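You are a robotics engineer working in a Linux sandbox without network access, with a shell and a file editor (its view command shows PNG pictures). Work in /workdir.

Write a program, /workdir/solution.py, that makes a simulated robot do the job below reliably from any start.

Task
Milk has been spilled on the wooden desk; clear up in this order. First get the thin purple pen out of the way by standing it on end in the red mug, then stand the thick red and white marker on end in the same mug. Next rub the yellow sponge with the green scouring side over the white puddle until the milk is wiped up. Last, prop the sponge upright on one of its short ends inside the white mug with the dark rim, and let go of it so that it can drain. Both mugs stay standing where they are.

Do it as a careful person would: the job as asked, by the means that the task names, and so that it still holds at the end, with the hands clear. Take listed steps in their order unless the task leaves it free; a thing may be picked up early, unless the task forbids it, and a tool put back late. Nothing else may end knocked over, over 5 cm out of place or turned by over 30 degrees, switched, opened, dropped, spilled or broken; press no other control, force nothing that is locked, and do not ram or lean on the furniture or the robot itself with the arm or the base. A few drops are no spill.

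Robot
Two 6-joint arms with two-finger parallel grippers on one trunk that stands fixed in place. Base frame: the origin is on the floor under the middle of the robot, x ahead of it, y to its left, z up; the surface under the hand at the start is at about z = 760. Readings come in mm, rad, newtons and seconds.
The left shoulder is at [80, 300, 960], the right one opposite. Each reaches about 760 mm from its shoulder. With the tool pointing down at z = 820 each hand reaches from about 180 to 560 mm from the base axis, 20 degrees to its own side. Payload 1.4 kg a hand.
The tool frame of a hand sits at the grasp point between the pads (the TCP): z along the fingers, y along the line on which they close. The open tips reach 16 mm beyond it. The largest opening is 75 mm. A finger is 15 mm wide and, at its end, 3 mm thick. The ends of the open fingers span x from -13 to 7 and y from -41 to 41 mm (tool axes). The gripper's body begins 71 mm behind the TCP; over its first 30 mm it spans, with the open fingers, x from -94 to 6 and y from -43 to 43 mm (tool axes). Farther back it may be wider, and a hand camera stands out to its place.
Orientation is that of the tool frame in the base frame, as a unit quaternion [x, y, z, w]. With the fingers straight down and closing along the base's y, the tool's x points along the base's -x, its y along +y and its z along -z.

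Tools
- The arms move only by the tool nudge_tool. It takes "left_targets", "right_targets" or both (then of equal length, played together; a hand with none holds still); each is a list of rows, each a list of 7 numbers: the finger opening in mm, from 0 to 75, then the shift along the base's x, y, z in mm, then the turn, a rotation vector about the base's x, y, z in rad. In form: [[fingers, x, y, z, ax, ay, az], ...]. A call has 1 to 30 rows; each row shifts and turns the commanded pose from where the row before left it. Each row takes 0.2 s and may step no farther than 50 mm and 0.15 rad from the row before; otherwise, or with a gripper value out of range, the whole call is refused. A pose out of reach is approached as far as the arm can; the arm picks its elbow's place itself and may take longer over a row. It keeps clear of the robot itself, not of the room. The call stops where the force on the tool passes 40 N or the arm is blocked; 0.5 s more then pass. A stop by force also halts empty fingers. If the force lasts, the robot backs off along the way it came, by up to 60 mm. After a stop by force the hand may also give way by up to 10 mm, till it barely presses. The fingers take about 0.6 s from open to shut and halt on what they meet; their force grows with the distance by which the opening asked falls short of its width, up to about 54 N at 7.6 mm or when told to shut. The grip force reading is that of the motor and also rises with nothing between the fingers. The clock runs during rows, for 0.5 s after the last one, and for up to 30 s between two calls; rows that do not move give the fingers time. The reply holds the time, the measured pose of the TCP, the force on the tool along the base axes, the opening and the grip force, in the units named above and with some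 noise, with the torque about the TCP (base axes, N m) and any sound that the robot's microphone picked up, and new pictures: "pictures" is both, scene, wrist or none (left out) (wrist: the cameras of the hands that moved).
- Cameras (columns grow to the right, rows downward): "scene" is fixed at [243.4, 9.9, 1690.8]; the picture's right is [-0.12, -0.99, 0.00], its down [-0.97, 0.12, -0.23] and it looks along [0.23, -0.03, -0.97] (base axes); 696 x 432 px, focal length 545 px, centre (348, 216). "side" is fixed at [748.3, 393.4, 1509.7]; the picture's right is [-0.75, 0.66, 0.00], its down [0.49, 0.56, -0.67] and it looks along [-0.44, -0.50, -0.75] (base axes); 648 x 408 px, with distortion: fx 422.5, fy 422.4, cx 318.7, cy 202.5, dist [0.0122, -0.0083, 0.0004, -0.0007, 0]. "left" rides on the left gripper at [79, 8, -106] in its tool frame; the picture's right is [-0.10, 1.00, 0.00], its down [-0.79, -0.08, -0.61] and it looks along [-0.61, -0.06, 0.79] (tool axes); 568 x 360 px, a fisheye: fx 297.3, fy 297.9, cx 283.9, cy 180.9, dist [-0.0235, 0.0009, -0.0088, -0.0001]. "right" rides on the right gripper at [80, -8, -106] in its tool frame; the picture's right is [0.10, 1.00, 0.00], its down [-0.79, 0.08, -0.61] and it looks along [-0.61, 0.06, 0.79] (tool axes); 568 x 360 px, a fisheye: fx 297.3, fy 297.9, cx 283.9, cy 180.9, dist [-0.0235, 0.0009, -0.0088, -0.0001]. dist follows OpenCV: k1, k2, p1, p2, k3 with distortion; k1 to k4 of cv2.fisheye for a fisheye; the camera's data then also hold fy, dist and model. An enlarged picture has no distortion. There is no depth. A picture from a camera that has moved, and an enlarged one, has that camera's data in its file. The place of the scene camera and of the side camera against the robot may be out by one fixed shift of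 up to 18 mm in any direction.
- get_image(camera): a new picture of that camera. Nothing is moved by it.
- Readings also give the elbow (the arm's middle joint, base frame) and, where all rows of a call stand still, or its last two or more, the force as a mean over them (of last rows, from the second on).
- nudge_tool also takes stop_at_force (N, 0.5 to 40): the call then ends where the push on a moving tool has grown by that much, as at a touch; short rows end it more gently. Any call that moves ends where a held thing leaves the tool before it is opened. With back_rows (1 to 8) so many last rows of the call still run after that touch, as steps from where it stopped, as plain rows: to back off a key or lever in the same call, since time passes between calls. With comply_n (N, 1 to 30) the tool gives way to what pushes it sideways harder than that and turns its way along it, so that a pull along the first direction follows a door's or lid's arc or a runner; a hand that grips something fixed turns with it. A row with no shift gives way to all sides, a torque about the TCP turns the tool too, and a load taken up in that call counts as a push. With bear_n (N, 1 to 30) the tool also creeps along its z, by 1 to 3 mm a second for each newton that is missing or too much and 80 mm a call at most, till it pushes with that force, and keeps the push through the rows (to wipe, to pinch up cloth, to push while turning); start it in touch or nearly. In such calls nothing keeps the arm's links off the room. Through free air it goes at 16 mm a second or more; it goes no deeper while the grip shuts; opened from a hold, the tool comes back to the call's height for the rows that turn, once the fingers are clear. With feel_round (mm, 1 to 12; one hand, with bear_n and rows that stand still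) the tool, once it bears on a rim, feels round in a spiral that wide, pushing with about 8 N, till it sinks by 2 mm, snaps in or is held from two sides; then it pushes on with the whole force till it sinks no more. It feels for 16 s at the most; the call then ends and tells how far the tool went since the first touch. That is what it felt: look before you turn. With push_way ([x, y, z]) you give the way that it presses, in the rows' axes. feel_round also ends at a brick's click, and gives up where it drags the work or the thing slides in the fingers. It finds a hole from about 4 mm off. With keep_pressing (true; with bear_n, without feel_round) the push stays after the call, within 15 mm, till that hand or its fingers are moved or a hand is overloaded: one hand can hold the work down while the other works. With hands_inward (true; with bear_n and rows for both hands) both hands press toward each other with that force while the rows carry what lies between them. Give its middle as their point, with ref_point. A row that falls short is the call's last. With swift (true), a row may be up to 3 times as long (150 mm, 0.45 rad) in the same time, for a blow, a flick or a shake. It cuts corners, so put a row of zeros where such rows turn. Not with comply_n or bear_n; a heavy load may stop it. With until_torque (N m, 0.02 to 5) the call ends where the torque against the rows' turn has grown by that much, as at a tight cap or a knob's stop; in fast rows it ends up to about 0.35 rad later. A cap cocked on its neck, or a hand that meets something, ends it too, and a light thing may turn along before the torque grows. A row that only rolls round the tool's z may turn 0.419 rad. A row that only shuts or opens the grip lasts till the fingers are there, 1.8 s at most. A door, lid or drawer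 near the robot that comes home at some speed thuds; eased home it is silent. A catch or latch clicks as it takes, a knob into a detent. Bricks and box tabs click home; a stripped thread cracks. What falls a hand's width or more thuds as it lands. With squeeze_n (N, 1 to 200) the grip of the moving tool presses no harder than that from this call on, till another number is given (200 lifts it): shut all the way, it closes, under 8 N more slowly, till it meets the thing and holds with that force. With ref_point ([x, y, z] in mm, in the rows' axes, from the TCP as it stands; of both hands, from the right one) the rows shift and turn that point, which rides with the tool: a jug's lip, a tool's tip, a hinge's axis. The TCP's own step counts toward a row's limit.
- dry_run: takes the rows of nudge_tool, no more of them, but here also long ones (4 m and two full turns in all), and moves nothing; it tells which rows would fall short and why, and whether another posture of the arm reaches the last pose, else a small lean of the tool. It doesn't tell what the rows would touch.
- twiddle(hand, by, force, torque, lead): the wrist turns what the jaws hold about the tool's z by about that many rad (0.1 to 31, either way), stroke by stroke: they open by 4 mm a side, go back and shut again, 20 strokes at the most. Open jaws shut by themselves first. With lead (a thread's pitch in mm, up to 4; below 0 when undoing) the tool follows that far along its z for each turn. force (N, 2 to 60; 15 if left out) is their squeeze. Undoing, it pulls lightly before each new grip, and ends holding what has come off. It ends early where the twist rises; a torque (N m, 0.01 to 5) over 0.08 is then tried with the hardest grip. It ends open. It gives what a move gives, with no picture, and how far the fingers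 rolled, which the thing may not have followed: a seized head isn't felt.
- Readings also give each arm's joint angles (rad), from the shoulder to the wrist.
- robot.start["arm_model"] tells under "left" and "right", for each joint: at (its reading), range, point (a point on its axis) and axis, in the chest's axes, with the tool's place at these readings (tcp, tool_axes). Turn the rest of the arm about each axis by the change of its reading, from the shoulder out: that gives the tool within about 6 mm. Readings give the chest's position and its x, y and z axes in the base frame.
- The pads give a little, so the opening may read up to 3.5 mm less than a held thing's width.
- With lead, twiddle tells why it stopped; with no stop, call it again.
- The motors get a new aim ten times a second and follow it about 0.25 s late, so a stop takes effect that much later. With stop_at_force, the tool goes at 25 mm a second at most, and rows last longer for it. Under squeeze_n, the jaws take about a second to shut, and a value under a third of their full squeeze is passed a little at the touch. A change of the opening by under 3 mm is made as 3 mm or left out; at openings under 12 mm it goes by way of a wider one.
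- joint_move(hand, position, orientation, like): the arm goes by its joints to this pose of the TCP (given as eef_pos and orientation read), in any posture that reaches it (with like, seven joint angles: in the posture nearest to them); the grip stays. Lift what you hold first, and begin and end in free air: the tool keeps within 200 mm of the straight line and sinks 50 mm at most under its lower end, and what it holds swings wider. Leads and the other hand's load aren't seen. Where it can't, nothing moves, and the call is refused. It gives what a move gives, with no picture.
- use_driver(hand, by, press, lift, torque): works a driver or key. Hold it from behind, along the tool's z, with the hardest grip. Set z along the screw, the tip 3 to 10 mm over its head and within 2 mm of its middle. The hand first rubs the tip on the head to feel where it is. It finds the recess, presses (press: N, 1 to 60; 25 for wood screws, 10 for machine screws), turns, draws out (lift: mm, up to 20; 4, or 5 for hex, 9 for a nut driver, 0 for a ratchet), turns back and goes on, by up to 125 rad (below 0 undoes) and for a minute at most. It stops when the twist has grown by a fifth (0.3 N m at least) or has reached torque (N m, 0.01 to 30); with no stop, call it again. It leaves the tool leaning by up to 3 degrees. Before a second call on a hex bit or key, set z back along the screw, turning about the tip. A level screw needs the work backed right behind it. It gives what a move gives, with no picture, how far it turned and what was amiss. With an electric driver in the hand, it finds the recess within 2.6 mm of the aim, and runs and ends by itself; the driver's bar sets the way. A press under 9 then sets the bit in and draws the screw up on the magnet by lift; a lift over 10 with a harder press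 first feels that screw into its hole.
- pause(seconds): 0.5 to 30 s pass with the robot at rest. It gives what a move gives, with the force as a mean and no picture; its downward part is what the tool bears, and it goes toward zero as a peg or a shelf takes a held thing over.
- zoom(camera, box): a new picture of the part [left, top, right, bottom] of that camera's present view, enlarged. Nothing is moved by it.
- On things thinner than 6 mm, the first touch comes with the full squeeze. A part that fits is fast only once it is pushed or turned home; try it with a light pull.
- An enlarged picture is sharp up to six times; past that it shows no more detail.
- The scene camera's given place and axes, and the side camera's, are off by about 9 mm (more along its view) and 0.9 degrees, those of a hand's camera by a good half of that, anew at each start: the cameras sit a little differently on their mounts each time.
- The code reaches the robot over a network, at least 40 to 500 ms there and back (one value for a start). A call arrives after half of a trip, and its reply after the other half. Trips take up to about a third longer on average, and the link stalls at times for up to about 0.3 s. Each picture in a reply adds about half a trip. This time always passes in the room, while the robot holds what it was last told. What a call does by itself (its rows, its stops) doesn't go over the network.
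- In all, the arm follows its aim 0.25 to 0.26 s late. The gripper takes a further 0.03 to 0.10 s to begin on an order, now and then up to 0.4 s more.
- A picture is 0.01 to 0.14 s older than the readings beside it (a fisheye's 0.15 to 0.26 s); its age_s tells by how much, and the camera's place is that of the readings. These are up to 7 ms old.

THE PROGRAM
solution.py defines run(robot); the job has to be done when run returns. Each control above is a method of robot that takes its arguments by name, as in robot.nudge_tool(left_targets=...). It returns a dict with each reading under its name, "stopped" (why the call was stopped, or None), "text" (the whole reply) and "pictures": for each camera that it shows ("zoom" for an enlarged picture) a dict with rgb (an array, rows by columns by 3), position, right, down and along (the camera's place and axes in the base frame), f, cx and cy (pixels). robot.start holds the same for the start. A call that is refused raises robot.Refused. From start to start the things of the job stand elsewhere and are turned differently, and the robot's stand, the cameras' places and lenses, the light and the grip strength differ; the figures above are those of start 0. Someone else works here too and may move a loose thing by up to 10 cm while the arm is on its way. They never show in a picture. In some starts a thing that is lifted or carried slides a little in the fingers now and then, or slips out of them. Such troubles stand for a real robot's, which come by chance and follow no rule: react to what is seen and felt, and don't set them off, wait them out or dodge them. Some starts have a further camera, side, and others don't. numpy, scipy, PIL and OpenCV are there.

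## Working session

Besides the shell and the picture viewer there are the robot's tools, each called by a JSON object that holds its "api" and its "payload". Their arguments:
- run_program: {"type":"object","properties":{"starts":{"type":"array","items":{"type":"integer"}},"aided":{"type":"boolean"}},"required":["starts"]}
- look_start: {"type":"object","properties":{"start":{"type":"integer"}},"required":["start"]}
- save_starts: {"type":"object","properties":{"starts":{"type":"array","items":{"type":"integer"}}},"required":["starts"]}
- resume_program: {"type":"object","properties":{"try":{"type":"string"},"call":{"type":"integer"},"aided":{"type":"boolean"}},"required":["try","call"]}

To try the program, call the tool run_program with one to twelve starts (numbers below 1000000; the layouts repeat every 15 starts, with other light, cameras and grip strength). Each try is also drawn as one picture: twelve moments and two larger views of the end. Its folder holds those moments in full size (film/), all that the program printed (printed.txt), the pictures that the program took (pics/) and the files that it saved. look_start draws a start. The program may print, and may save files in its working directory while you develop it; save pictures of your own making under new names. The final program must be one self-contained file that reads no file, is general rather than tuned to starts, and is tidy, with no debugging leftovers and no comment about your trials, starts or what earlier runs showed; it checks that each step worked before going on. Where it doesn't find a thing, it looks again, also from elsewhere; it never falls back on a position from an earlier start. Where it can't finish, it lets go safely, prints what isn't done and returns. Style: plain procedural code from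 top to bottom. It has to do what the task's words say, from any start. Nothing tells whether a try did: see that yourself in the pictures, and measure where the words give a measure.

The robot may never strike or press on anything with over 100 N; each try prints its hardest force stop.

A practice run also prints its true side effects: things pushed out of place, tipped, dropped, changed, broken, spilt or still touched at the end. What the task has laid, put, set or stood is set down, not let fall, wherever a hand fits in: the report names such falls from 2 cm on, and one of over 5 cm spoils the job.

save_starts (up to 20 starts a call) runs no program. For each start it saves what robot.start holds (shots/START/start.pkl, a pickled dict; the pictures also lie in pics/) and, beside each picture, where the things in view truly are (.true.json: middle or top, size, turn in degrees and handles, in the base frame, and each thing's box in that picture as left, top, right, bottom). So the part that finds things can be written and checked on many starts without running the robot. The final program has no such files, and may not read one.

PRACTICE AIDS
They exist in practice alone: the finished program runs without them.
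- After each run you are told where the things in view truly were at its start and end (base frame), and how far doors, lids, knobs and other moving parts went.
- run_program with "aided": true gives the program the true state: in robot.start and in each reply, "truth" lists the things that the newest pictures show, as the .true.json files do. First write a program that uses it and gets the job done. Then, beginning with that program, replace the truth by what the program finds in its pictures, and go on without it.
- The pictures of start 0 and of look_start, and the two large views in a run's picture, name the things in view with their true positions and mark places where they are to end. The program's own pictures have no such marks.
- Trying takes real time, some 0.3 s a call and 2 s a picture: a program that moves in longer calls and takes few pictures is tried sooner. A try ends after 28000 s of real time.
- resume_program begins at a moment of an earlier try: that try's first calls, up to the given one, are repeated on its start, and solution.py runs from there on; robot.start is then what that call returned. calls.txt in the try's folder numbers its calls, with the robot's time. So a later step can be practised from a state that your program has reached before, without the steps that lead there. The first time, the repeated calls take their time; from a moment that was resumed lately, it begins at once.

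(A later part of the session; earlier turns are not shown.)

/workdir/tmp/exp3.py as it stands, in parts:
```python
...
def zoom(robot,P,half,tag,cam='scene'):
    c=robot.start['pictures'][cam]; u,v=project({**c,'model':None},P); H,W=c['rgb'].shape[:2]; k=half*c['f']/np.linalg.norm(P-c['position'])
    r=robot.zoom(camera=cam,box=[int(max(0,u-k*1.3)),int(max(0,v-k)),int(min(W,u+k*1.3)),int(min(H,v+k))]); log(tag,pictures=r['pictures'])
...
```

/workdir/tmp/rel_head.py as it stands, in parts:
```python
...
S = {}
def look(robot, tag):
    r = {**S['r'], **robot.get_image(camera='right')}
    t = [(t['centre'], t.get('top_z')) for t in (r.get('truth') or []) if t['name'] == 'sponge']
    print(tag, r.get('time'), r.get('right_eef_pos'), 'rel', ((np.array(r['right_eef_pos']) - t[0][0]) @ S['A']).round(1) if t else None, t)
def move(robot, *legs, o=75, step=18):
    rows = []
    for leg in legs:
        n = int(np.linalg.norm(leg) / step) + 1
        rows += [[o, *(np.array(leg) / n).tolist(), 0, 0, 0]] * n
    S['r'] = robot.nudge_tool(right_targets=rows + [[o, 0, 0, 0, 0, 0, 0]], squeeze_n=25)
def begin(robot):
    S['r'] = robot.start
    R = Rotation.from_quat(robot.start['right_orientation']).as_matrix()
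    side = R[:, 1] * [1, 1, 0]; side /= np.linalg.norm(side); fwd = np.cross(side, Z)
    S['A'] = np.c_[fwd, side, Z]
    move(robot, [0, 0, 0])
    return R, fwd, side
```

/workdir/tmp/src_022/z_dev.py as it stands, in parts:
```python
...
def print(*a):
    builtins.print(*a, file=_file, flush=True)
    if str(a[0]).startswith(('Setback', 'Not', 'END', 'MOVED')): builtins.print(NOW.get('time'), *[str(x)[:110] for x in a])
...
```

```bash
cd /workdir; for f in tmp/lib.py tmp/sh.py tmp/h1.py tmp/h4.py tmp/h5.py tmp/rel_head.py; do echo "=== $f"; cat $f; done; ls runs | tail -30; sed -n 140,175p runs/023_start219/calls.txt | cut -c1-260
```

```text
=== tmp/lib.py
import glob,pickle,json,sys,os
_src=''.join(open(f).read() for f in sorted(glob.glob('/workdir/src/[a-y]_*.py')))
exec(compile(_src,'solution','exec'))
np.set_printoptions(precision=1,suppress=True,linewidth=170)
def tool_of(r,h): return np.array(r[h+'_eef_pos'],float),Rotation.from_quat(r[h+'_orientation']).as_matrix()
def draw(pic,items,k=1,gamma=.75):
    im=cv2.resize(pic['rgb'][:,:,::-1],None,fx=k,fy=k,interpolation=cv2.INTER_CUBIC); im=(255*(im/255.)**gamma).astype(np.uint8)
    for name,pose in items:
        for tint,c in (PARTS[name] if isinstance(name,str) else name):
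            uv=project(pic,outline(pic,placed(pose,c),5)[0])
            for q in uv: cv2.circle(im,tuple(np.round(((q+.5)*k-.5)*8).astype(int).tolist()),6,(0,255,255) if tint in('pale','light') else (255,255,0),-1,cv2.LINE_AA,3)
    return im
def sheet(ims,cols,out='/workdir/tmp/m.png',H=None):
    H=H or max(i.shape[0] for i in ims)
    ims=[i if i.shape[0]==H else cv2.resize(i,None,fx=H/i.shape[0],fy=H/i.shape[0],interpolation=cv2.INTER_AREA)[:H] for i in ims]
    W=max(i.shape[1] for i in ims); ims=[np.pad(i,((0,H-i.shape[0]),(0,W-i.shape[1]),(0,0))) for i in ims]
    while len(ims)%cols: ims.append(np.zeros_like(ims[0]))
    cv2.imwrite(out,np.vstack([np.hstack(ims[i:i+cols]) for i in range(0,len(ims),cols)]))
def label(im,t):
    im=im.copy(); cv2.putText(im,t,(4,im.shape[0]-6),0,.55,(0,0,0),3); cv2.putText(im,t,(4,im.shape[0]-6),0,.55,(0,255,0),1); return im
NAMES={'pen':'pen','marker':'marker pen','sponge':'sponge','red mug':'mug','white mug':'enamel mug'}
def truths(s):
    seen={}
    for c in ('scene','left','right','side'):
        try: t=json.load(open(f'/workdir/shots/{s}/pics/000_{c}.true.json'))
        except Exception: continue
        for th in t['things']: seen.setdefault(th['name'],th)
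    return {n:true_pose(n,seen[m]) for n,m in NAMES.items() if m in seen}
def true_pose(n,th):
    c=np.array(th['centre'],float)
    if n=='sponge':
        k=np.array(th['corners'],float); a,b=k[0]-k[1]+k[3]-k[2],k[1]-k[2]+k[0]-k[3]
        yaw=bearing(a if np.linalg.norm(a)>np.linalg.norm(b) else b)
    else: yaw=np.radians(th['yaw'])
    if 'mug' in n:
        if 'handles' in th: yaw=bearing(np.array(th['handles'][0])-c)
        c=c-(th['size'][0]-th['size'][1])/2*heading(yaw)
    c[2]=DESK+HEIGHT[n]
    return c,rot(yaw*Z)
=== tmp/sh.py
import sys
from PIL import Image, ImageDraw
def sheet(names,fn,cols=4,w=480,h=304):
    rows=(len(names)+cols-1)//cols
    out=Image.new('RGB',(cols*w,rows*h))
    for i,n in enumerate(names):
        im=Image.open(n).convert('RGB'); im.thumbnail((w,h)); 
        d=ImageDraw.Draw(im); d.text((4,4),n.split('/')[1]+' '+n.split('/')[-1],fill=(0,255,255))
        out.paste(im,((i%cols)*w,(i//cols)*h))
    out.save(fn)
if __name__=='__main__':
    import glob
    run,cols=sys.argv[1],int(sys.argv[2])
    names=[glob.glob(f'runs/{run}/pics/{int(n):03d}_*.png')[0] for n in sys.argv[3:]]
    sheet(names,'tmp/m.png',cols,1800//cols,int(1800//cols*0.635))
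=== tmp/h1.py
import sys; sys.path.insert(0,'tmp')
from lib import *
from PIL import Image
def load_pic(f):
    j=json.load(open(f[:-4]+'.json')); p={k:(np.array(v,float) if isinstance(v,list) else v) for k,v in j.items()}
    p['rgb']=np.array(Image.open(f).convert('RGB')); return p
def tool_from(p,hand):
    s=SIDE[hand]
    C=np.array([[-0.10*s,1,0],[-0.79,-0.08*s,-0.61],[-0.61,-0.06*s,0.79]]).T
    u,_,v=np.linalg.svd(C); C=u@v
    R=np.c_[p['right'],p['down'],p['along']]@C.T
    return p['position']-R@[79.5,8*s,-106],R
if __name__=='__main__':
    run='runs/023_start219/pics/'
    p0,p1=load_pic(run+'000_right.png'),load_pic(run+'004_right.png')
    sh=camera_shift([p0,p1],tool_from(p1,'right'),75); print('shift',sh)
    ims=[]
    for f in [run+'184_right.png']+[f'runs/025_start219/pics/{n}_right.png' for n in (187,191,195,199,203)]:
        p=load_pic(f); t=tool_from(p,'right'); p['position']=p['position']+t[1]@sh
        p=prepare(p,[placed(t,x) for x in finger_pieces(75)])
        pts=[placed(t,[[x,s*34.5,z] for x,z in ((2,12),(-4,6),(-10,0))]) for s in (-1,1)]
        px=project(p,pts); print(f[-14:],t[0],sample(p['foam'],px).round(2).tolist())
        im=draw(p,[([('pale',x) for x in finger_pieces(75)[:2]],t)],2)
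        for q in px.reshape(-1,2): cv2.circle(im,tuple(int(v) for v in q*2),3,(0,0,255),-1)
        ims.append(im[100:560,300:860])
    sheet(ims,3)
=== tmp/h4.py
exec(open('tmp/h3.py').read().split("ims=[]; rows=[]")[0])
import time
rows=[]; ims=[]
for name,p,hiding,t,left in cases:
    if p['rgb'].ndim<3 or p['rgb'].shape[1]==1: p={**p,'rgb':cv2.imdecode(p['rgb'],1)}
    p=prepare(p,hiding); t0=time.process_time()
    starts=[moved(left,t[1]@[0,aside,-back]) for back in (0,25,50) for aside in (-12,0,12)]
    pose,q=max((refine(p,'sponge',s,s,[8,8,8,.15,.15,.15]) for s in starts),key=lambda f:f[1])
    tips=placed(t,[FINGERTIP+s*37.5*Y for s in (-1,1)])
    dist=cKDTree(balls_of('sponge',pose)[:,:3]).query(tips)[0].min()-10
    zones=[shadow(p,[box(tip-7,tip+7)]) for tip in tips]
    share=max((z*p['foam']).sum()/z.sum() for z in zones)
    rows.append((name,q,dist,share,time.process_time()-t0))
    if share>0.05 or dist<28 or 'right' in name:
        print(f'{name:28s} q {q:.2f} dist {dist:5.1f} share {share:.2f}')
for kind in ('desk','mug'):
    R=np.array([r[1:] for r in rows if r[0].endswith(kind)]); print(kind,len(R)); print(np.percentile(R,[0,5,25,50,75,95,100],axis=0).round(2).tolist())
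=== tmp/h5.py
import glob,re,numpy as np,ast
np.set_printoptions(precision=1,suppress=True,linewidth=170)
out=[]
for f in sorted(glob.glob('runs/0[12]*/log.txt')):
    if int(f[5:8])<17: continue
    L=open(f).read().split('\n'); ev=[]
    for i,l in enumerate(L):
        m=re.match(r'(\d+) t=\S+ (\w) (\S+) n=\d+ \[(.*?)\] lag \[(.*?)\].* F (\[.*?\]) o (\S+)',l)
        if m and 'truth' in L[i+1]:
            t=dict((a,b) for a,b,c in ast.literal_eval(L[i+1].split('truth')[1].strip()))
            ev.append((m[3],np.array(m[4].split(),float),np.array(m[5].split(),float),np.array(t.get('sponge',[np.nan]*3)),float(m[7]),ast.literal_eval(m[6])))
    for a,b,c in zip(ev,ev[1:],ev[2:]):
        if b[0].endswith('lay_down/let_go/set_fingers') and b[4]>70:
            out.append((np.linalg.norm((b[1]-a[1])[:2]),np.linalg.norm((b[3]-a[3])[:2]),np.linalg.norm((c[3]-b[3])[:2]),c[3][2],a[1][2],a[2][2],a[5][2],a[3][2],f[5:16]))
for o in sorted(out): print('hand slide %.1f  sponge at opening %.1f  sponge at withdrawal %.1f z %.0f | tcp z %.1f lag z %.1f Fz %.1f sponge z %.0f %s'%o)
=== tmp/rel_head.py
import numpy as np
from scipy.spatial.transform import Rotation
Z = np.array([0, 0, 1.])
S = {}
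def look(robot, tag):
    r = {**S['r'], **robot.get_image(camera='right')}
    t = [(t['centre'], t.get('top_z')) for t in (r.get('truth') or []) if t['name'] == 'sponge']
    print(tag, r.get('time'), r.get('right_eef_pos'), 'rel', ((np.array(r['right_eef_pos']) - t[0][0]) @ S['A']).round(1) if t else None, t)
def move(robot, *legs, o=75, step=18):
    rows = []
    for leg in legs:
        n = int(np.linalg.norm(leg) / step) + 1
        rows += [[o, *(np.array(leg) / n).tolist(), 0, 0, 0]] * n
    S['r'] = robot.nudge_tool(right_targets=rows + [[o, 0, 0, 0, 0, 0, 0]], squeeze_n=25)
def begin(robot):
    S['r'] = robot.start
    R = Rotation.from_quat(robot.start['right_orientation']).as_matrix()
    side = R[:, 1] * [1, 1, 0]; side /= np.linalg.norm(side); fwd = np.cross(side, Z)
    S['A'] = np.c_[fwd, side, Z]
    move(robot, [0, 0, 0])
    return R, fwd, side
021_start62
021_start63
021_start64
022_start100
022_start101
022_start102
022_start103
022_start104
022_start105
022_start106
022_start107
022_start108
022_start109
022_start110
022_start111
023_start112
023_start113
023_start114
023_start217
023_start218
023_start219
023_start322
023_start323
023_start324
023_start431
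023_start537
023_start642
024_start219
025_start219
026_start219
140 173.4 s nudge_tool
141 175.9 s nudge_tool
142 178.3 s nudge_tool
143 180.9 s nudge_tool
144 182.3 s nudge_tool
145 182.4 s get_image
146 185.1 s nudge_tool
147 185.2 s get_image
148 187.3 s nudge_tool
149 188.7 s nudge_tool
150 190.1 s nudge_tool
151 191.5 s nudge_tool
152 192.9 s nudge_tool
153 194.3 s nudge_tool
154 195.3 s nudge_tool
155 196.8 s nudge_tool
156 198.6 s nudge_tool
157 198.7 s get_image
158 200.0 s nudge_tool
159 203.6 s nudge_tool
160 203.7 s zoom
161 205.9 s zoom
162 206.3 s zoom
163 206.7 s zoom
164 209.2 s nudge_tool
165 209.3 s get_image
166 214.0 s nudge_tool
167 214.1 s get_image
168 217.9 s nudge_tool
169 218.0 s get_image
170 221.3 s nudge_tool
171 223.2 s nudge_tool
172 223.2 s get_image
173 227.9 s nudge_tool
174 228.0 s get_image
175 230.6 s nudge_tool
```

```bash
cd /workdir; ls runs/023_start219/pics | grep png | sed -n 30,80p | tr '\n' ' '; cat runs/023_start219/printed.txt; sed -n 1,30p tmp/h3.py; python tmp/sh.py 023_start219 2 174 184 187 201
```

```text
066_zoom.png 069_left.png 072_left.png 081_left.png 084_left.png 085_left.png 086_zoom.png 088_left.png 091_left.png 095_left.png 102_left.png 105_left.png 108_left.png 111_zoom.png 112_zoom.png 113_zoom.png 116_right.png 117_right.png 118_zoom.png 121_right.png 123_right.png 126_right.png 128_right.png 130_right.png 132_right.png 136_right.png 138_right.png 139_zoom.png 170_right.png 173_right.png 184_right.png 187_zoom.png 188_zoom.png 190_zoom.png 191_zoom.png 193_left.png 195_left.png 198_left.png 201_right.png 203_right.png 206_right.png 208_zoom.png Not all that is needed can be found.
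Not done: stand the sponge in the white mug
import sys; sys.path.insert(0,'tmp')
from lib import *
from h1 import load_pic, tool_from
def extra():
    run='runs/023_start219/pics/'
    p0,p1=load_pic(run+'000_right.png'),load_pic(run+'004_right.png')
    sh=camera_shift([p0,p1],tool_from(p1,'right'),75)
    def get(f):
        p=load_pic(f); t=tool_from(p,'right'); p['position']=p['position']+t[1]@sh
        return p,[placed(t,x) for x in finger_pieces(75)+[box((-94, -43, -80), (6, 43, -64))]],t
    p,h,t=get(sorted(glob.glob('runs/026_start219/pics/*right.png'))[0] if 0 else 'runs/025_start219/pics/187_right.png')
    left=locate(prepare(p,h),'sponge',np.array([422,53,776.]),(30,30),(8,.1))[0]; print('left',left[0])
    fs=[run+'184_right.png']+[f'runs/025_start219/pics/{n}_right.png' for n in (199,203)]+[f for f in sorted(glob.glob('runs/026_start219/pics/*right.png')) if '/000' not in f][1::3]
    return [(f[5:8]+f[-14:],*get(f),left) for f in fs]
cases=pickle.load(open('tmp/rel.pkl','rb'))+extra()
ims=[]; rows=[]
for name,p,hiding,t,left in cases:
    if p['rgb'].ndim<3 or p['rgb'].shape[1]==1: p={**p,'rgb':cv2.imdecode(p['rgb'],1)}
    p=prepare(p,hiding)
    pose,q=refine(p,'sponge',left,left,[8,8,8,.15,.15,.15]); d=np.linalg.norm(pose[0]-left[0])
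    zones=[shadow(p,[placed(t,box((-6,s*37.5-7,4),(10,s*37.5+7,22)))]) for s in (-1,1)]
    share=max((z*(p['foam']>.5)).sum()/z.sum() for z in zones)
    exp=shadow(p,body_of('sponge',left)); area=(p['foam']>.5)*shadow(p,body_of('sponge',left),40)
    tilt=np.degrees(np.linalg.norm(rotvec(pose[1]@left[1].T)))
    rows.append((name,q,d,tilt,share,area.sum()/exp.sum()))
    if share>0.02 or name[:2]=='02' and 'right' in name:
        print(f'{name:28s} q {q:.2f} d {d:4.1f} tilt {tilt:4.1f} share {share:.2f} area {area.sum()/exp.sum():.2f}')
        im=draw(p,[('sponge',pose)]); 
        for z in zones: cv2.drawContours(im,cv2.findContours(z.astype(np.uint8),cv2.RETR_EXTERNAL,cv2.CHAIN_APPROX_NONE)[0],-1,(0,0,255))
        ims.append(label(im[20:280,150:430],name))Traceback (most recent call last):
  File "/workdir/tmp/sh.py", line 14, in <module>
    names=[glob.glob(f'runs/{run}/pics/{int(n):03d}_*.png')[0] for n in sys.argv[3:]]
           ~~~~~~~~~~~~~~~~~~~~~~~~~~~~~~~~~~~~~~~~~~~~~~~~^^^
IndexError: list index out of range
```

```bash
cd /workdir; python tmp/sh.py 023_start219 2 173 184 187 201
```

```text
(no output)
```

View /workdir/tmp/m.png

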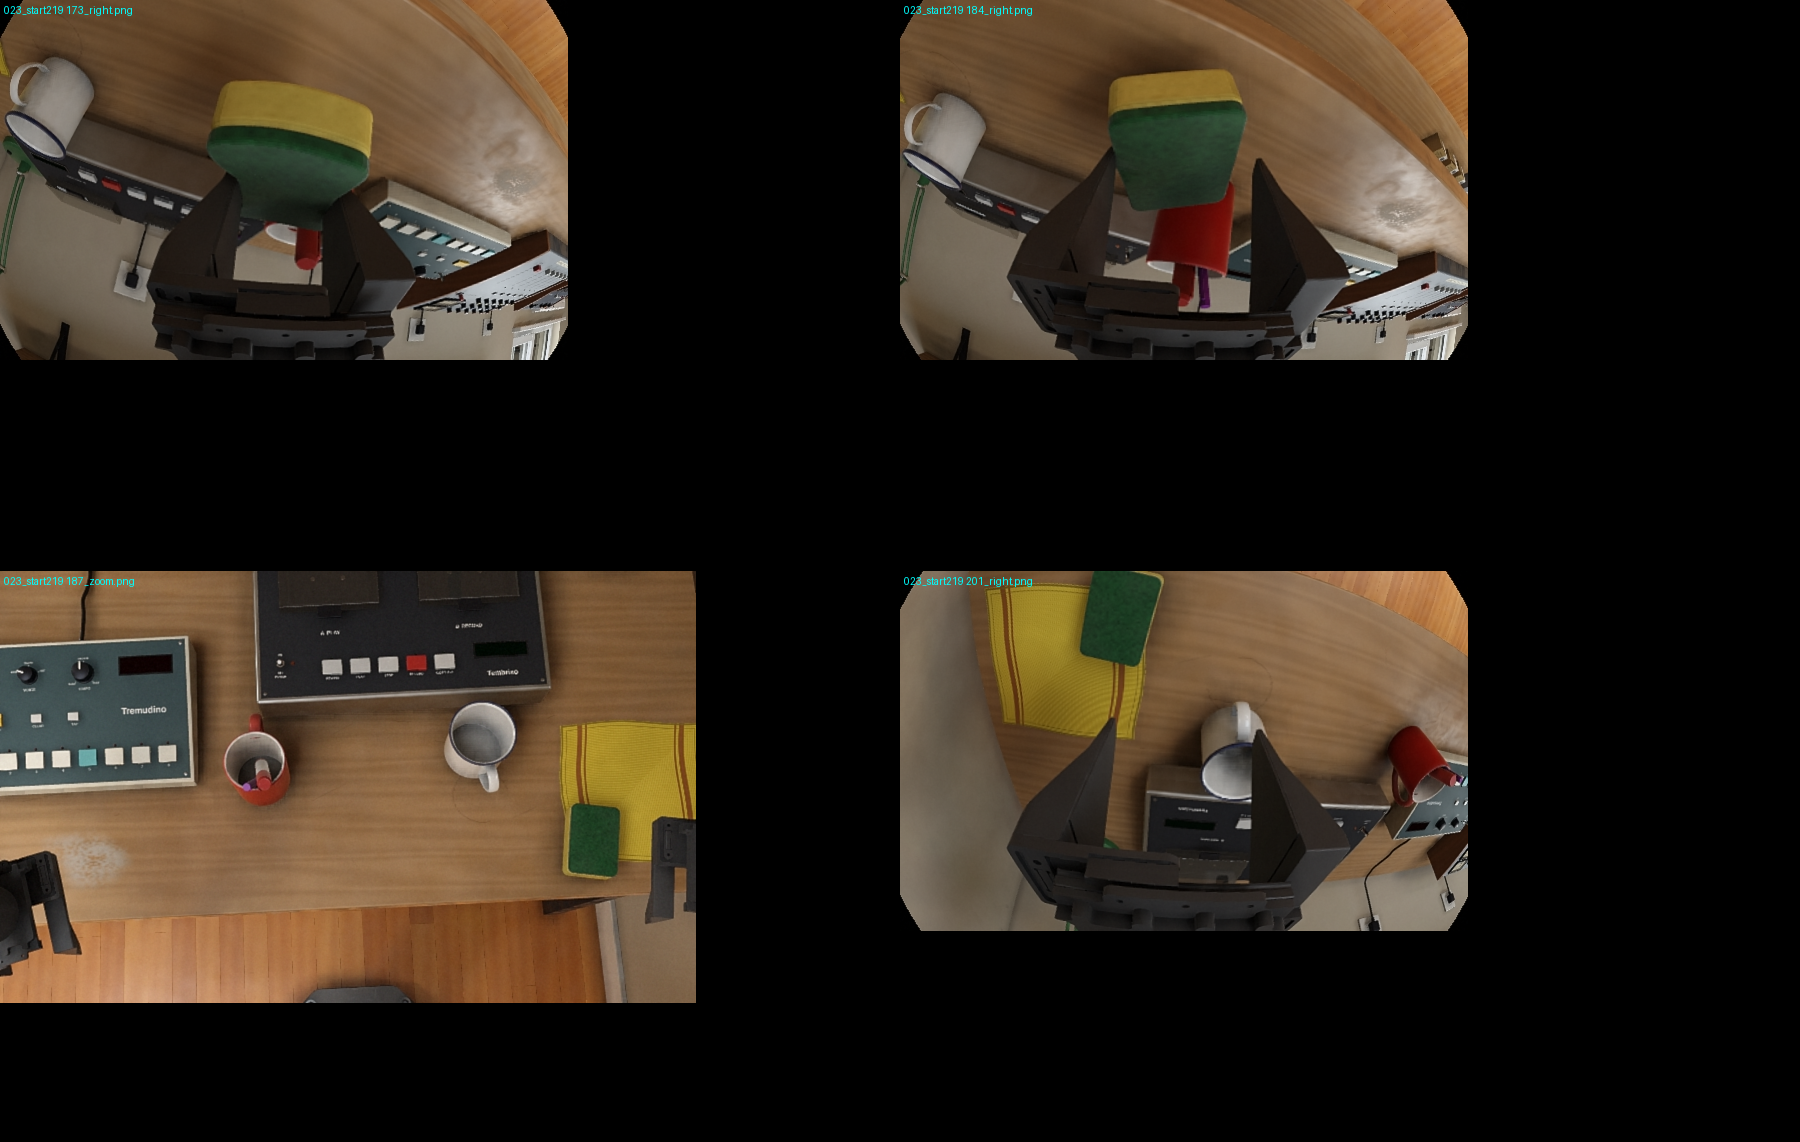

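```bash
cd /workdir; ls runs/023_start219/pics | grep png | head -8; python - <<'E'
from PIL import Image
import glob
a=Image.open(sorted(glob.glob('runs/023_start219/pics/*zoom.png'))[0]).convert('RGB'); b=Image.open('runs/023_start219/pics/187_zoom.png').convert('RGB')
o=Image.new('RGB',(a.width+b.width,a.height)); o.paste(a,(0,0)); o.paste(b,(a.width,0)); o.save('tmp/m.png')
E
```

```text
000_left.png
000_right.png
000_scene.png
000_side.png
003_left.png
004_right.png
005_zoom.png
006_zoom.png
```

View /workdir/tmp/m.png

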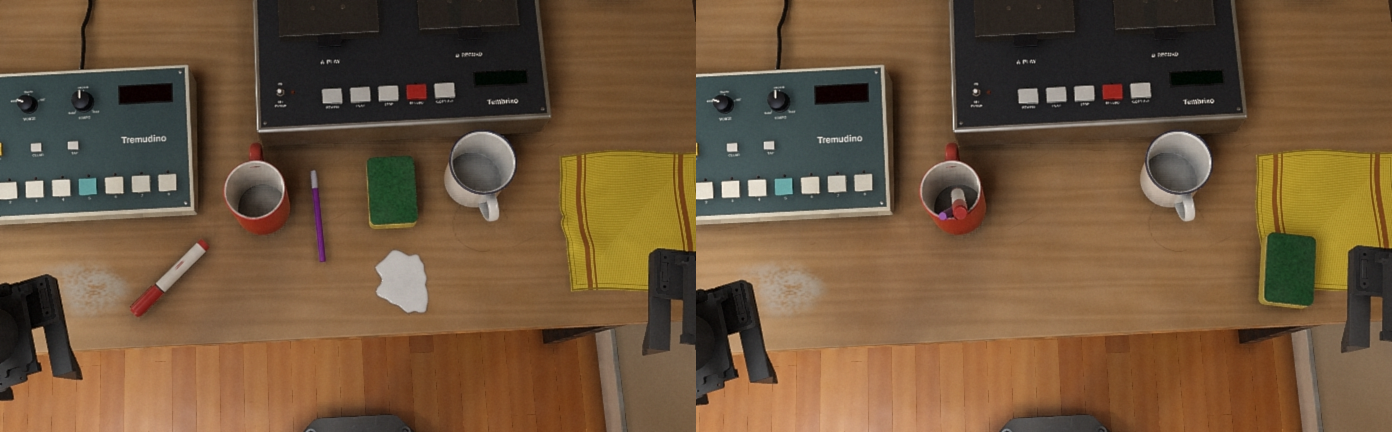

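```bash
cd /workdir; grep -n -E "^(15[4-9]|16[0-9]|17[0-2]) t=|hangs" runs/018_start46/log.txt | cut -c1-260; sed -n 155,172p runs/018_start46/calls.txt; grep -A1 -E "^(15[8-9]|16[0-9]) t=" runs/018_start46/log.txt | grep truth | sed 's/.*sponge/sponge/' | cut -c1-80; cat runs/025_start219/printed.txt; echo; cat runs/026_start219/printed.txt
```

```text
394:154 t=198.9 r lay_down/steer n=6 [394.4  -8.6 791.6] lag [5.4 1.8 8.2] [ 0.3 -0.6 -0.2] F [-0.1, -0.8, 2.9] o 42.8 4.8  
396:155 t=200.0 r lay_down/touch_down/glide n=2 [394.7  -8.1 788.3] lag [ 5.7  2.3 10.9] [ 0.4 -0.8 -0. ] F [0.7, -1.6, 3.5] o 42.8 4.9  
398:156 t=201.1 r lay_down/touch_down/glide n=2 [395.6  -7.5 784.6] lag [ 6.6  2.9 13.2] [ 0.5 -1.1 -0. ] F [0.1, 0.0, 3.9] o 42.8 4.9  
400:157 t=202.1 r lay_down/touch_down/glide n=2 [397.1  -7.  779.9] lag [ 8.1  3.4 14.5] [ 0.9 -1.3 -0.1] F [3.2, 2.5, 5.0] o 42.8 5.4  
402:158 t=203.2 r lay_down/touch_down/glide n=2 [397.9  -6.3 777.4] lag [ 8.9  4.1 18. ] [ 1.1 -1.6 -0.1] F [-0.4, -0.8, 5.5] o 42.8 4.8  
404:159 t=204.3 r lay_down/touch_down/glide n=2 [397.8  -6.2 777.1] lag [ 8.8  4.2 23.7] [ 1.1 -1.6 -0.1] F [-1.4, -2.2, 7.8] o 42.8 5.3  
406:160 t=205.3 r lay_down/touch_down/glide n=2 [397.9  -6.3 777.4] lag [ 8.9  4.1 16.8] [ 1.1 -1.6 -0.1] F [-0.5, -1.4, 6.4] o 42.8 4.7  
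408:161 t=206.4 r lay_down/let_go/set_fingers n=1 [408.5  -2.2 780.4] lag [19.5  8.2 19.8] [ 1.9 -3.9 -0. ] F [0.5, 0.3, 6.1] o 74.4 0.0  
410:162 t=208.3 r lay_down/let_go/glide n=6 [385.3 -23.2 831.5] lag [-2.  -2.6 -8.3] [-1.1  0.8 -0.2] F [0.5, -0.3, -2.1] o 74.7 0.1  
413:      hangs True
414:164 t=210.4 r lay_down/let_go/glide n=6 [394.2  -9.8 778.3] lag [ 5.2  0.6 17.7] [ 0.4 -0.8 -0.2] F [-1.2, -1.8, 7.7] o 74.7 0.1  
416:165 t=212.3 r lay_down/let_go n=6 [394.4  -9.7 778.1] lag [ 5.4  0.7 17.5] [-0.3 -0.6 -0.3] F [3.8, 1.1, 7.0] o 74.7 0.0  
418:166 t=214.1 r lay_down/let_go/glide n=6 [386.5 -21.  831.3] lag [-0.8 -0.4 -8.5] [-1.2  0.5 -0. ] F [0.9, 0.6, -1.5] o 74.7 0.1  
421:      hangs False
422:168 t=215.7 r survey/survey/park/rise/glide n=3 [387.5 -20.3 871.7] lag [ 0.2  0.3 -8.3] [-1.1  0.4 -0.1] F [0.3, 0.6, -2.5] o 74.7 0.0  
424:169 t=219.6 r survey/survey/park/travel n=16 [ 294.5 -348.6  957.7] lag [ 4.5  1.4 -2.3] [0.3 0.  0.6] F [3.0, 0.0, 0.9] o 74.7 0.0  
558:      hangs False
672:      hangs False
155 200.0 s nudge_tool
156 201.1 s nudge_tool
157 202.1 s nudge_tool
158 203.2 s nudge_tool
159 204.3 s nudge_tool
160 205.3 s nudge_tool
161 206.4 s nudge_tool
162 208.3 s nudge_tool
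163 208.4 s get_image
164 210.4 s nudge_tool
165 212.3 s nudge_tool
166 214.1 s nudge_tool
167 214.3 s get_image
168 215.7 s nudge_tool
169 219.6 s nudge_tool
170 219.7 s zoom
171 222.1 s zoom
172 222.6 s zoom
sponge', [405.0, -29.0, 779.0], None), ('enamel mug', [525.0, -308.0, 800.0], 0)
sponge', [405.0, -29.0, 779.0], None), ('enamel mug', [525.0, -308.0, 800.0], 0)
sponge', [405.0, -29.0, 779.0], None), ('enamel mug', [525.0, -308.0, 800.0], 0)
sponge', [412.0, -28.0, 776.0], None), ('enamel mug', [525.0, -308.0, 800.0], 0)
sponge', [404.0, -47.0, 814.0], None), ('enamel mug', [525.0, -308.0, 800.0], 0)
sponge', [420.0, -41.0, 776.0], None), ('enamel mug', [525.0, -308.0, 800.0], 0)
sponge', [420.0, -41.0, 776.0], None), ('enamel mug', [525.0, -308.0, 800.0], 0)
sponge', [420.0, -44.0, 806.0], None), ('enamel mug', [525.0, -308.0, 800.0], 0)
sponge', [422.0, -44.0, 847.0], None), ('enamel mug', [525.0, -308.0, 800.0], 0)
sponge', [450.0, -121.0, 776.0], None), ('enamel mug', [525.0, -308.0, 800.0], 0
before 195.3 [412.5, 62.3, 780.9] [-0.147, 0.959, -0.003, 0.243] 43.0 7.3 [-2.5, -2.9, 2.9] [([419.0, 60.0, 776.0], [[453.0, 102.0, 789.0], [369.0, 77.0, 763.0], [387.0, 17.0, 764.0], [470.0, 43.0, 764.0]], 793.0)]
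opened 197.2 [415.1, 52.1, 784.1] [-0.146, 0.959, -0.021, 0.242] 74.9 0.1 [0.0, -2.0, 2.0] [([422.0, 53.0, 776.0], [[456.0, 95.0, 763.0], [370.0, 68.0, 763.0], [388.0, 11.0, 789.0], [474.0, 38.0, 789.0]], 792.0)]
back 0 198.7 [404.0, 54.7, 784.1] [-0.148, 0.96, -0.017, 0.237] 75.1 0.2 [0.1, -0.7, -1.1] [([422.0, 53.0, 776.0], [[456.0, 95.0, 789.0], [370.0, 68.0, 789.0], [388.0, 11.0, 789.0], [474.0, 38.0, 789.0]], 792.0)]
back 1 200.0 [396.8, 57.0, 805.4] [-0.149, 0.959, -0.012, 0.239] 75.1 0.0 [4.3, 4.1, -1.5] [([420.0, 53.0, 780.0], [[454.0, 97.0, 788.0], [368.0, 70.0, 788.0], [387.0, 9.0, 772.0], [472.0, 36.0, 772.0]], 800.0)]
back 2 201.3 [387.0, 56.2, 820.9] [-0.149, 0.96, -0.012, 0.236] 75.1 0.0 [3.2, 2.8, -2.7] [([413.0, 47.0, 788.0], [[448.0, 90.0, 787.0], [362.0, 67.0, 786.0], [378.0, 4.0, 789.0], [465.0, 27.0, 791.0]], 816.0)]
back 3 202.6 [377.3, 55.3, 838.5] [-0.151, 0.961, -0.012, 0.232] 75.1 0.1 [1.7, 0.3, -1.9] [([409.0, 39.0, 801.0], [[451.0, 73.0, 791.0], [362.0, 67.0, 790.0], [366.0, 5.0, 810.0], [456.0, 12.0, 811.0]], 833.0)]

opened 197.0 [415.2, 52.0, 784.1] rel [-6.8  1.   8.1] [([422.0, 53.0, 776.0], 792.0)]
out 198.9 [380.2, 55.2, 837.3] rel [-26.4  19.4  34.3] [([411.0, 44.0, 803.0], 833.0)]
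back 200.9 [409.1, 60.2, 782.9] rel [-9.8  5.2  6.9] [([420.0, 58.0, 776.0], 792.0)]
shaken 202.9 [409.1, 60.5, 782.9] rel [-10.7   5.7   6.9] [([421.0, 58.0, 776.0], 792.0)]
out 204.9 [378.4, 56.4, 837.6] rel [-41.3  10.4  61.6] [([421.0, 58.0, 776.0], 792.0)]
back 206.8 [407.6, 57.5, 783.1] rel [-12.6   1.1   7.1] [([420.0, 60.0, 776.0], 792.0)]
shaken 208.8 [408.6, 58.9, 782.8] rel [-11.2   2.2   6.8] [([420.0, 60.0, 776.0], 792.0)]
out 210.8 [380.2, 55.3, 838.0] rel [-39.5   6.7  62. ] [([420.0, 60.0, 776.0], 792.0)]
back 212.7 [407.9, 61.3, 782.8] rel [-12.5   4.    6.8] [([421.0, 61.0, 776.0], 792.0)]
shaken 214.7 [407.9, 61.3, 782.8] rel [-12.5   4.    6.8] [([421.0, 61.0, 776.0], 792.0)]
out 216.7 [379.2, 54.4, 837.7] rel [-42.    5.4  61.7] [([421.0, 61.0, 776.0], 792.0)]
back 218.6 [407.6, 60.4, 782.8] rel [-13.    3.2   6.8] [([421.0, 61.0, 776.0], 792.0)]
shaken 220.6 [407.6, 60.4, 782.8] rel [-13.    3.2   6.8] [([421.0, 61.0, 776.0], 792.0)]
out 222.6 [379.4, 56.1, 839.3] rel [-41.3   7.   63.3] [([421.0, 61.0, 776.0], 792.0)]
```

```bash
cd /workdir; cat > tmp/rel_a.py <<'E'
def state(robot, tag):
    r = S['r']; print(tag, r.get('time'), r['right_eef_pos'], r['right_opening'], r['right_contact_force'])
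def run(robot):
    R, fwd, side = begin(robot)
    look(robot, 'before')
E
cat > tmp/rel_lift.py <<'E'
def run(robot):
    S['r'] = robot.start
    R = Rotation.from_quat(robot.start['right_orientation']).as_matrix()
    side = R[:, 1] * [1, 1, 0]; side /= np.linalg.norm(side); fwd = np.cross(side, Z)
    S['A'] = np.c_[fwd, side, Z]
    look(robot, 'before')
    low = S['r']['right_eef_pos'][2]
    for k in range(8):
        if S['r']['right_eef_pos'][2] < low + 2.5:
            move(robot, 5 * Z, o=42); look(robot, 'up')
    move(robot, [0, 0, 0]); look(robot, 'opened')
    for k in range(4):
        move(robot, (10 * Z - 70 * R[:, 2]) / 4); look(robot, 'out')
E
cat tmp/rel_head.py tmp/rel_lift.py > solution.py
```

```text
(no output)
```

{"api": "resume_program", "payload": {"try": "023_start219", "call": 154, "aided": true}}

```text
start 219: the program ran to its end; ended at 207 s after 19 calls; force stops 0; side effects: none; picture: runs/027_start219/film.png
truly, at the start (base frame, mm): pen middle [515.0, 43.0, 765.0], turned 3.0 degrees; mug middle [548.0, 120.0, 807.0], turned 0.0 degrees; marker pen middle [438.0, 250.0, 769.0], turned 134.0 degrees; sponge middle [540.0, -60.0, 776.0]; enamel mug middle [542.0, -180.0, 800.0], turned -170.0 degrees; dust cloth middle [487.0, -396.0, 761.0], its own corners [[383.0, -496.0, 761.0], [581.0, -500.0, 762.0], [585.0, -302.0, 762.0], [391.0, -297.0, 762.0]], 100% lying open; step six button middle [563.0, 316.0, 800.0], slid to -0.0 (shut 0.0, open 3.0); step seven button middle [563.0, 280.0, 800.0], slid to -0.0 (shut 0.0, open 3.0); step five button middle [563.0, 352.0, 800.0], slid to -0.0 (shut 0.0, open 3.0); step eight button middle [563.0, 244.0, 800.0], slid to -0.0 (shut 0.0, open 3.0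); step four button middle [563.0, 388.0, 800.0], slid to -0.0 (shut 0.0, open 3.0); step three button middle [563.0, 424.0, 800.0], slid to -0.0 (shut 0.0, open 3.0); tap tempo button middle [619.0, 370.0, 808.0], slid to -0.0 (shut 0.0, open 3.0); step two button middle [563.0, 460.0, 800.0], slid to -0.0 (shut 0.0, open 3.0); pattern clear button middle [619.0, 420.0, 808.0], slid to -0.0 (shut 0.0, open 3.0); drum machine middle [625.0, 370.0, 790.0], turned -90.0 degrees
truly, at the end (base frame, mm): pen middle [509.0, 122.0, 829.0], turned -11.0 degrees; mug middle [548.0, 120.0, 807.0], turned 0.0 degrees; marker pen middle [519.0, 113.0, 830.0], turned -164.0 degrees; sponge middle [416.0, 56.0, 776.0]; enamel mug middle [542.0, -180.0, 800.0], turned -170.0 degrees; step eight button middle [563.0, 244.0, 800.0], slid to -0.0 (shut 0.0, open 3.0); cassette rewind button middle [665.0, 15.0, 824.0], slid to -0.0 (shut 0.0, open 3.0); cassette deck switch middle [671.0, 85.0, 833.0], turned to 0.0 degrees (shut 0.0, open 36.0); cassette play button middle [665.0, -23.0, 824.0], slid to -0.0 (shut 0.0, open 3.0); step seven button middle [563.0, 280.0, 800.0], slid to -0.0 (shut 0.0, open 3.0); cassette stop button middle [665.0, -61.0, 824.0], slid to -0.0 (shut 0.0, open 3.0); step five button middle [563.0, 352.0, 800.0], slid to -0.0 (shut 0.0, open 3.0); step six button middle [563.0, 316.0, 800.0], slid to -0.0 (shut 0.0, open 3.0); step four button middle [563.0, 388.0, 800.0], slid to -0.0 (shut 0.0, open 3.0); cassette record button middle [665.0, -99.0, 824.0], slid to -0.0 (shut 0.0, open 3.0); step three button middle [563.0, 424.0, 800.0], slid to -0.0 (shut 0.0, open 3.0)
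truly, parts that move: step six button slides from 0 (shut) to 3 (open) mm: -0 at the start, -0 to -0 on the way, -0 at the end; step seven button slides from 0 (shut) to 3 (open) mm: -0 at the start, -0 to -0 on the way, -0 at the end; step five button slides from 0 (shut) to 3 (open) mm: -0 at the start, -0 to -0 on the way, -0 at the end; step eight button slides from 0 (shut) to 3 (open) mm: -0 at the start, -0 to -0 on the way, -0 at the end; step four button slides from 0 (shut) to 3 (open) mm: -0 at the start, -0 to -0 on the way, -0 at the end; step three button slides from 0 (shut) to 3 (open) mm: -0 at the start, -0 to -0 on the way, -0 at the end; tap tempo button slides from 0 (shut) to 3 (open) mm: -0 at the start, -0 to -0 on the way, -0 at the end; step two button slides from 0 (shut) to 3 (open) mm: -0 at the start, -0 to -0 on the way, -0 at the end
before 195.3 [412.5, 62.3, 780.9] rel [-5.6  4.   4.9] [([419.0, 60.0, 776.0], 793.0)]
up 196.5 [412.2, 61.7, 781.5] rel [-6.   3.5  5.5] [([419.0, 60.0, 776.0], 793.0)]
up 197.7 [411.9, 61.3, 782.4] rel [-6.4  3.2  6.4] [([419.0, 60.0, 776.0], 793.0)]
up 198.8 [411.6, 60.6, 783.1] rel [-6.9  2.7  6.1] [([419.0, 60.0, 777.0], 793.0)]
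up 200.0 [409.3, 58.1, 784.9] rel [-6.1  2.9  7.9] [([416.0, 57.0, 777.0], 794.0)]
opened 201.4 [409.2, 58.7, 786.6] rel [-5.8  4.5 10.6] [([416.0, 56.0, 776.0], 792.0)]
out 202.7 [403.9, 56.4, 805.7] rel [-11.5   3.8  29.7] [([416.0, 56.0, 776.0], 792.0)]
out 204.1 [394.6, 58.3, 823.0] rel [-19.9   8.2  47. ] [([416.0, 56.0, 776.0], 792.0)]
out 205.5 [387.4, 55.9, 841.0] rel [-27.5   7.9  65. ] [([416.0, 56.0, 776.0], 792.0)]
out 206.8 [378.3, 54.3, 858.0] rel [-36.7   9.   82. ] [([416.0, 56.0, 776.0], 792.0)]
```

{"api": "resume_program", "payload": {"try": "018_start46", "call": 160, "aided": true}}

```text
start 46: the program ran to its end; ended at 217 s after 17 calls; force stops 0; side effects: sponge was laid on the spill, not wiped over it; picture: runs/028_start46/film.png
truly, at the start (base frame, mm): pen middle [508.0, -63.0, 765.0], turned 1.0 degrees; mug middle [548.0, 20.0, 807.0], turned 0.0 degrees; marker pen middle [421.0, 157.0, 769.0], turned -86.0 degrees; sponge middle [556.0, -150.0, 776.0]; enamel mug middle [525.0, -308.0, 800.0], turned 70.0 degrees; step four button middle [563.0, 288.0, 800.0], slid to -0.0 (shut 0.0, open 3.0); step three button middle [563.0, 324.0, 800.0], slid to -0.0 (shut 0.0, open 3.0); step five button middle [563.0, 252.0, 800.0], slid to -0.0 (shut 0.0, open 3.0); step two button middle [563.0, 360.0, 800.0], slid to -0.0 (shut 0.0, open 3.0); step six button middle [563.0, 216.0, 800.0], slid to -0.0 (shut 0.0, open 3.0); step one button middle [563.0, 396.0, 800.0], slid to -0.0 (shut 0.0, open 3.0); step seven button middle [563.0, 180.0, 800.0], slid to -0.0 (shut 0.0, open 3.0); pattern clear button middle [619.0, 320.0, 808.0], slid to -0.0 (shut 0.0, open 3.0); tap tempo button middle [619.0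, 270.0, 808.0], slid to -0.0 (shut 0.0, open 3.0); step eight button middle [563.0, 144.0, 800.0], slid to -0.0 (shut 0.0, open 3.0); dust cloth middle [487.0, -496.0, 761.0], its own corners [[383.0, -596.0, 761.0], [581.0, -600.0, 762.0], [585.0, -402.0, 762.0], [391.0, -397.0, 762.0]], 100% lying open
truly, at the end (base frame, mm): pen middle [508.0, 18.0, 830.0], turned 16.0 degrees; mug middle [548.0, 20.0, 807.0], turned 0.0 degrees; marker pen middle [533.0, 0.0, 833.0], turned -127.0 degrees; sponge middle [415.0, -21.0, 776.0]; enamel mug middle [525.0, -308.0, 800.0], turned 70.0 degrees; step eight button middle [563.0, 144.0, 800.0], slid to -0.0 (shut 0.0, open 3.0); step seven button middle [563.0, 180.0, 800.0], slid to -0.0 (shut 0.0, open 3.0); cassette deck switch middle [671.0, -15.0, 833.0], turned to 0.0 degrees (shut 0.0, open 36.0); cassette rewind button middle [665.0, -85.0, 824.0], slid to -0.0 (shut 0.0, open 3.0); step six button middle [563.0, 216.0, 800.0], slid to -0.0 (shut 0.0, open 3.0); cassette play button middle [665.0, -123.0, 824.0], slid to -0.0 (shut 0.0, open 3.0); step two button middle [563.0, 360.0, 800.0], slid to -0.0 (shut 0.0, open 3.0); step three button middle [563.0, 324.0, 800.0], slid to -0.0 (shut 0.0, open 3.0); cassette stop button middle [665.0, -161.0, 824.0], slid to -0.0 (shut 0.0, open 3.0); step one button middle [563.0, 396.0, 800.0], slid to -0.0 (shut 0.0, open 3.0); step four button middle [563.0, 288.0, 800.0], slid to -0.0 (shut 0.0, open 3.0)
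truly, parts that move: step four button slides from 0 (shut) to 3 (open) mm: -0 at the start, -0 to -0 on the way, -0 at the end; step three button slides from 0 (shut) to 3 (open) mm: -0 at the start, -0 to -0 on the way, -0 at the end; step five button slides from 0 (shut) to 3 (open) mm: -0 at the start, -0 to -0 on the way, -0 at the end; step two button slides from 0 (shut) to 3 (open) mm: -0 at the start, -0 to -0 on the way, -0 at the end; step six button slides from 0 (shut) to 3 (open) mm: -0 at the start, -0 to -0 on the way, -0 at the end; step one button slides from 0 (shut) to 3 (open) mm: -0 at the start, -0 to -0 on the way, -0 at the end; step seven button slides from 0 (shut) to 3 (open) mm: -0 at the start, -0 to -0 on the way, -0 at the end; pattern clear button slides from 0 (shut) to 3 (open) mm: -0 at the start, -0 to -0 on the way, -0 at the end
before 205.3 [397.8, -6.3, 777.3] rel [23.8  1.3 -1.7] [([405.0, -29.0, 779.0], 805.0)]
up 206.7 [397.8, -6.8, 777.5] rel [24.   0.2 -1.5] [([404.0, -30.0, 779.0], 804.0)]
up 207.9 [396.8, -7.3, 778.1] rel [23.8  1.3 -0.9] [([404.0, -30.0, 779.0], 804.0)]
up 209.2 [395.9, -7.6, 779.8] rel [24.4  1.1 -0.2] [([403.0, -31.0, 780.0], 804.0)]
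opened 210.7 [394.3, -8.8, 778.9] rel [25.1  0.5  2.9] [([401.0, -33.0, 776.0], 792.0)]
out 212.2 [389.0, -14.8, 787.7] rel [20.1  5.2 11.7] [([399.0, -33.0, 776.0], 792.0)]
out 213.7 [387.1, -17.9, 806.9] rel [17.3  6.8 28.9] [([398.0, -33.0, 778.0], 795.0)]
out 215.4 [385.9, -20.3, 826.1] rel [13.6 10.  38.1] [([399.0, -31.0, 788.0], 816.0)]
out 216.8 [385.3, -21.8, 847.0] rel [ 6.6 29.  71. ] [([415.0, -21.0, 776.0], 792.0)]
```

```bash
cd /workdir; python tmp/h5.py | awk '{print}' | cut -c1-170 | tail -60; ls runs/023_start219; grep -l "laid on the spill" -r runs/*/printed.txt 2>/dev/null | head
```

```text
hand slide 0.1  sponge at opening 0.0  sponge at withdrawal 4.5 z 776 | tcp z 776.0 lag z 9.6 Fz 2.5 sponge z 776 020_start41
hand slide 0.1  sponge at opening 0.0  sponge at withdrawal 2.2 z 776 | tcp z 783.5 lag z 7.8 Fz 3.6 sponge z 776 021_start52
hand slide 0.1  sponge at opening 0.0  sponge at withdrawal 4.5 z 776 | tcp z 779.2 lag z 8.8 Fz 4.0 sponge z 776 017_start27
hand slide 0.1  sponge at opening 1.0  sponge at withdrawal 0.0 z 776 | tcp z 778.9 lag z 8.6 Fz 3.2 sponge z 776 017_start36
hand slide 0.1  sponge at opening 0.0  sponge at withdrawal 5.0 z 776 | tcp z 776.7 lag z 9.6 Fz 2.8 sponge z 776 021_start60
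hand slide 0.1  sponge at opening 0.0  sponge at withdrawal 0.0 z 776 | tcp z 790.3 lag z 7.1 Fz 1.7 sponge z 777 021_start58
hand slide 0.2  sponge at opening 1.0  sponge at withdrawal 0.0 z 776 | tcp z 782.3 lag z 6.8 Fz 3.8 sponge z 776 021_start54
hand slide 0.2  sponge at opening 1.0  sponge at withdrawal 2.8 z 776 | tcp z 792.0 lag z 8.0 Fz 2.4 sponge z 777 019_start43
hand slide 0.2  sponge at opening 1.0  sponge at withdrawal 2.2 z 776 | tcp z 791.6 lag z 8.7 Fz 3.8 sponge z 776 017_start35
hand slide 0.2  sponge at opening 0.0  sponge at withdrawal 0.0 z 776 | tcp z 786.0 lag z 8.4 Fz 2.4 sponge z 777 017_start34
hand slide 0.3  sponge at opening 0.0  sponge at withdrawal 0.0 z 776 | tcp z 777.0 lag z 7.7 Fz 2.9 sponge z 776 019_start41
hand slide 0.3  sponge at opening 1.0  sponge at withdrawal 4.2 z 776 | tcp z 776.2 lag z 7.6 Fz 2.5 sponge z 777 019_start41
hand slide 0.4  sponge at opening 1.0  sponge at withdrawal 5.4 z 776 | tcp z 780.9 lag z 7.6 Fz 3.4 sponge z 776 021_start57
hand slide 0.4  sponge at opening 0.0  sponge at withdrawal 2.8 z 776 | tcp z 775.8 lag z 8.4 Fz 3.4 sponge z 776 021_start56
hand slide 0.6  sponge at opening 1.0  sponge at withdrawal 0.0 z 776 | tcp z 780.5 lag z 6.4 Fz 4.1 sponge z 776 017_start36
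hand slide 0.7  sponge at opening 1.0  sponge at withdrawal 3.6 z 776 | tcp z 783.5 lag z 7.7 Fz 1.9 sponge z 776 019_start42
hand slide 0.7  sponge at opening 1.0  sponge at withdrawal 1.4 z 776 | tcp z 784.0 lag z 10.2 Fz 4.8 sponge z 776 017_start37
hand slide 0.8  sponge at opening 0.0  sponge at withdrawal 0.0 z 776 | tcp z 779.2 lag z 7.4 Fz 2.4 sponge z 776 019_start49
hand slide 0.8  sponge at opening 0.0  sponge at withdrawal 3.6 z 776 | tcp z 780.7 lag z 8.1 Fz 3.3 sponge z 776 021_start63
hand slide 0.9  sponge at opening 1.0  sponge at withdrawal 0.0 z 776 | tcp z 791.4 lag z 9.2 Fz 3.2 sponge z 776 021_start50
hand slide 0.9  sponge at opening 0.0  sponge at withdrawal 1.0 z 776 | tcp z 781.4 lag z 9.9 Fz 3.5 sponge z 776 019_start48
hand slide 1.1  sponge at opening 1.0  sponge at withdrawal 3.2 z 776 | tcp z 779.1 lag z 9.7 Fz 3.2 sponge z 776 021_start51
hand slide 1.1  sponge at opening 1.0  sponge at withdrawal 12.2 z 776 | tcp z 788.0 lag z 10.1 Fz 3.3 sponge z 776 021_start55
hand slide 1.3  sponge at opening 0.0  sponge at withdrawal 1.4 z 776 | tcp z 778.2 lag z 7.2 Fz 3.4 sponge z 776 021_start64
hand slide 1.3  sponge at opening 0.0  sponge at withdrawal 5.0 z 776 | tcp z 790.7 lag z 10.8 Fz 3.4 sponge z 776 019_start45
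hand slide 1.4  sponge at opening 2.2  sponge at withdrawal 0.0 z 776 | tcp z 788.6 lag z 7.7 Fz 3.5 sponge z 778 021_start62
hand slide 1.4  sponge at opening 0.0  sponge at withdrawal 0.0 z 776 | tcp z 790.8 lag z 5.8 Fz 1.6 sponge z 776 018_start37
hand slide 3.0  sponge at opening 0.0  sponge at withdrawal 0.0 z 776 | tcp z 794.1 lag z 8.9 Fz 2.7 sponge z 777 018_start28
hand slide 3.1  sponge at opening 0.0  sponge at withdrawal 5.8 z 776 | tcp z 775.9 lag z 8.4 Fz 3.1 sponge z 776 019_start45
hand slide 3.7  sponge at opening 1.0  sponge at withdrawal 13.2 z 776 | tcp z 786.4 lag z 6.9 Fz 2.0 sponge z 776 019_start40
hand slide 4.1  sponge at opening 1.0  sponge at withdrawal 1.4 z 776 | tcp z 779.3 lag z 7.5 Fz 2.9 sponge z 776 017_start30
hand slide 4.3  sponge at opening 1.0  sponge at withdrawal 1.0 z 776 | tcp z 782.1 lag z 8.1 Fz 2.3 sponge z 777 017_start38
hand slide 4.3  sponge at opening 2.2  sponge at withdrawal 2.2 z 776 | tcp z 779.2 lag z 7.9 Fz 2.2 sponge z 776 017_start33
hand slide 5.4  sponge at opening 3.2  sponge at withdrawal 5.1 z 776 | tcp z 793.7 lag z 7.9 Fz 2.2 sponge z 776 018_start37
hand slide 6.4  sponge at opening 3.6  sponge at withdrawal 0.0 z 776 | tcp z 781.8 lag z 8.3 Fz 2.4 sponge z 777 019_start61
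hand slide 7.4  sponge at opening 4.5  sponge at withdrawal 0.0 z 776 | tcp z 785.8 lag z 8.1 Fz 3.6 sponge z 776 019_start44
hand slide 7.4  sponge at opening 4.0  sponge at withdrawal 9.2 z 776 | tcp z 782.9 lag z 8.1 Fz 3.6 sponge z 776 019_start47
hand slide 7.9  sponge at opening 5.4  sponge at withdrawal 11.2 z 776 | tcp z 779.6 lag z 5.9 Fz 2.4 sponge z 776 019_start53
hand slide 8.9  sponge at opening 6.3  sponge at withdrawal 1.0 z 776 | tcp z 781.2 lag z 6.8 Fz 0.5 sponge z 776 017_start39
hand slide 9.1  sponge at opening 10.0  sponge at withdrawal 9.5 z 776 | tcp z 784.8 lag z 9.9 Fz 2.5 sponge z 776 018_start33
hand slide 9.6  sponge at opening 9.8  sponge at withdrawal 2.2 z 776 | tcp z 793.3 lag z 8.6 Fz 3.5 sponge z 776 018_start28
hand slide 9.7  sponge at opening 9.2  sponge at withdrawal 6.7 z 776 | tcp z 795.5 lag z 5.1 Fz 2.7 sponge z 776 018_start33
hand slide 10.3  sponge at opening 9.1  sponge at withdrawal 7.1 z 776 | tcp z 784.7 lag z 9.5 Fz 3.6 sponge z 776 017_start32
hand slide 10.7  sponge at opening 9.2  sponge at withdrawal 8.6 z 776 | tcp z 784.6 lag z 7.9 Fz 3.8 sponge z 776 019_start59
hand slide 11.4  sponge at opening 7.1  sponge at withdrawal 20.6 z 814 | tcp z 777.4 lag z 16.8 Fz 6.4 sponge z 779 018_start46
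hand slide 11.4  sponge at opening 13.0  sponge at withdrawal 3.2 z 776 | tcp z 781.9 lag z 6.8 Fz 3.8 sponge z 776 018_start46
calls.txt
film
film.png
pics
printed.txt
solution.py
```

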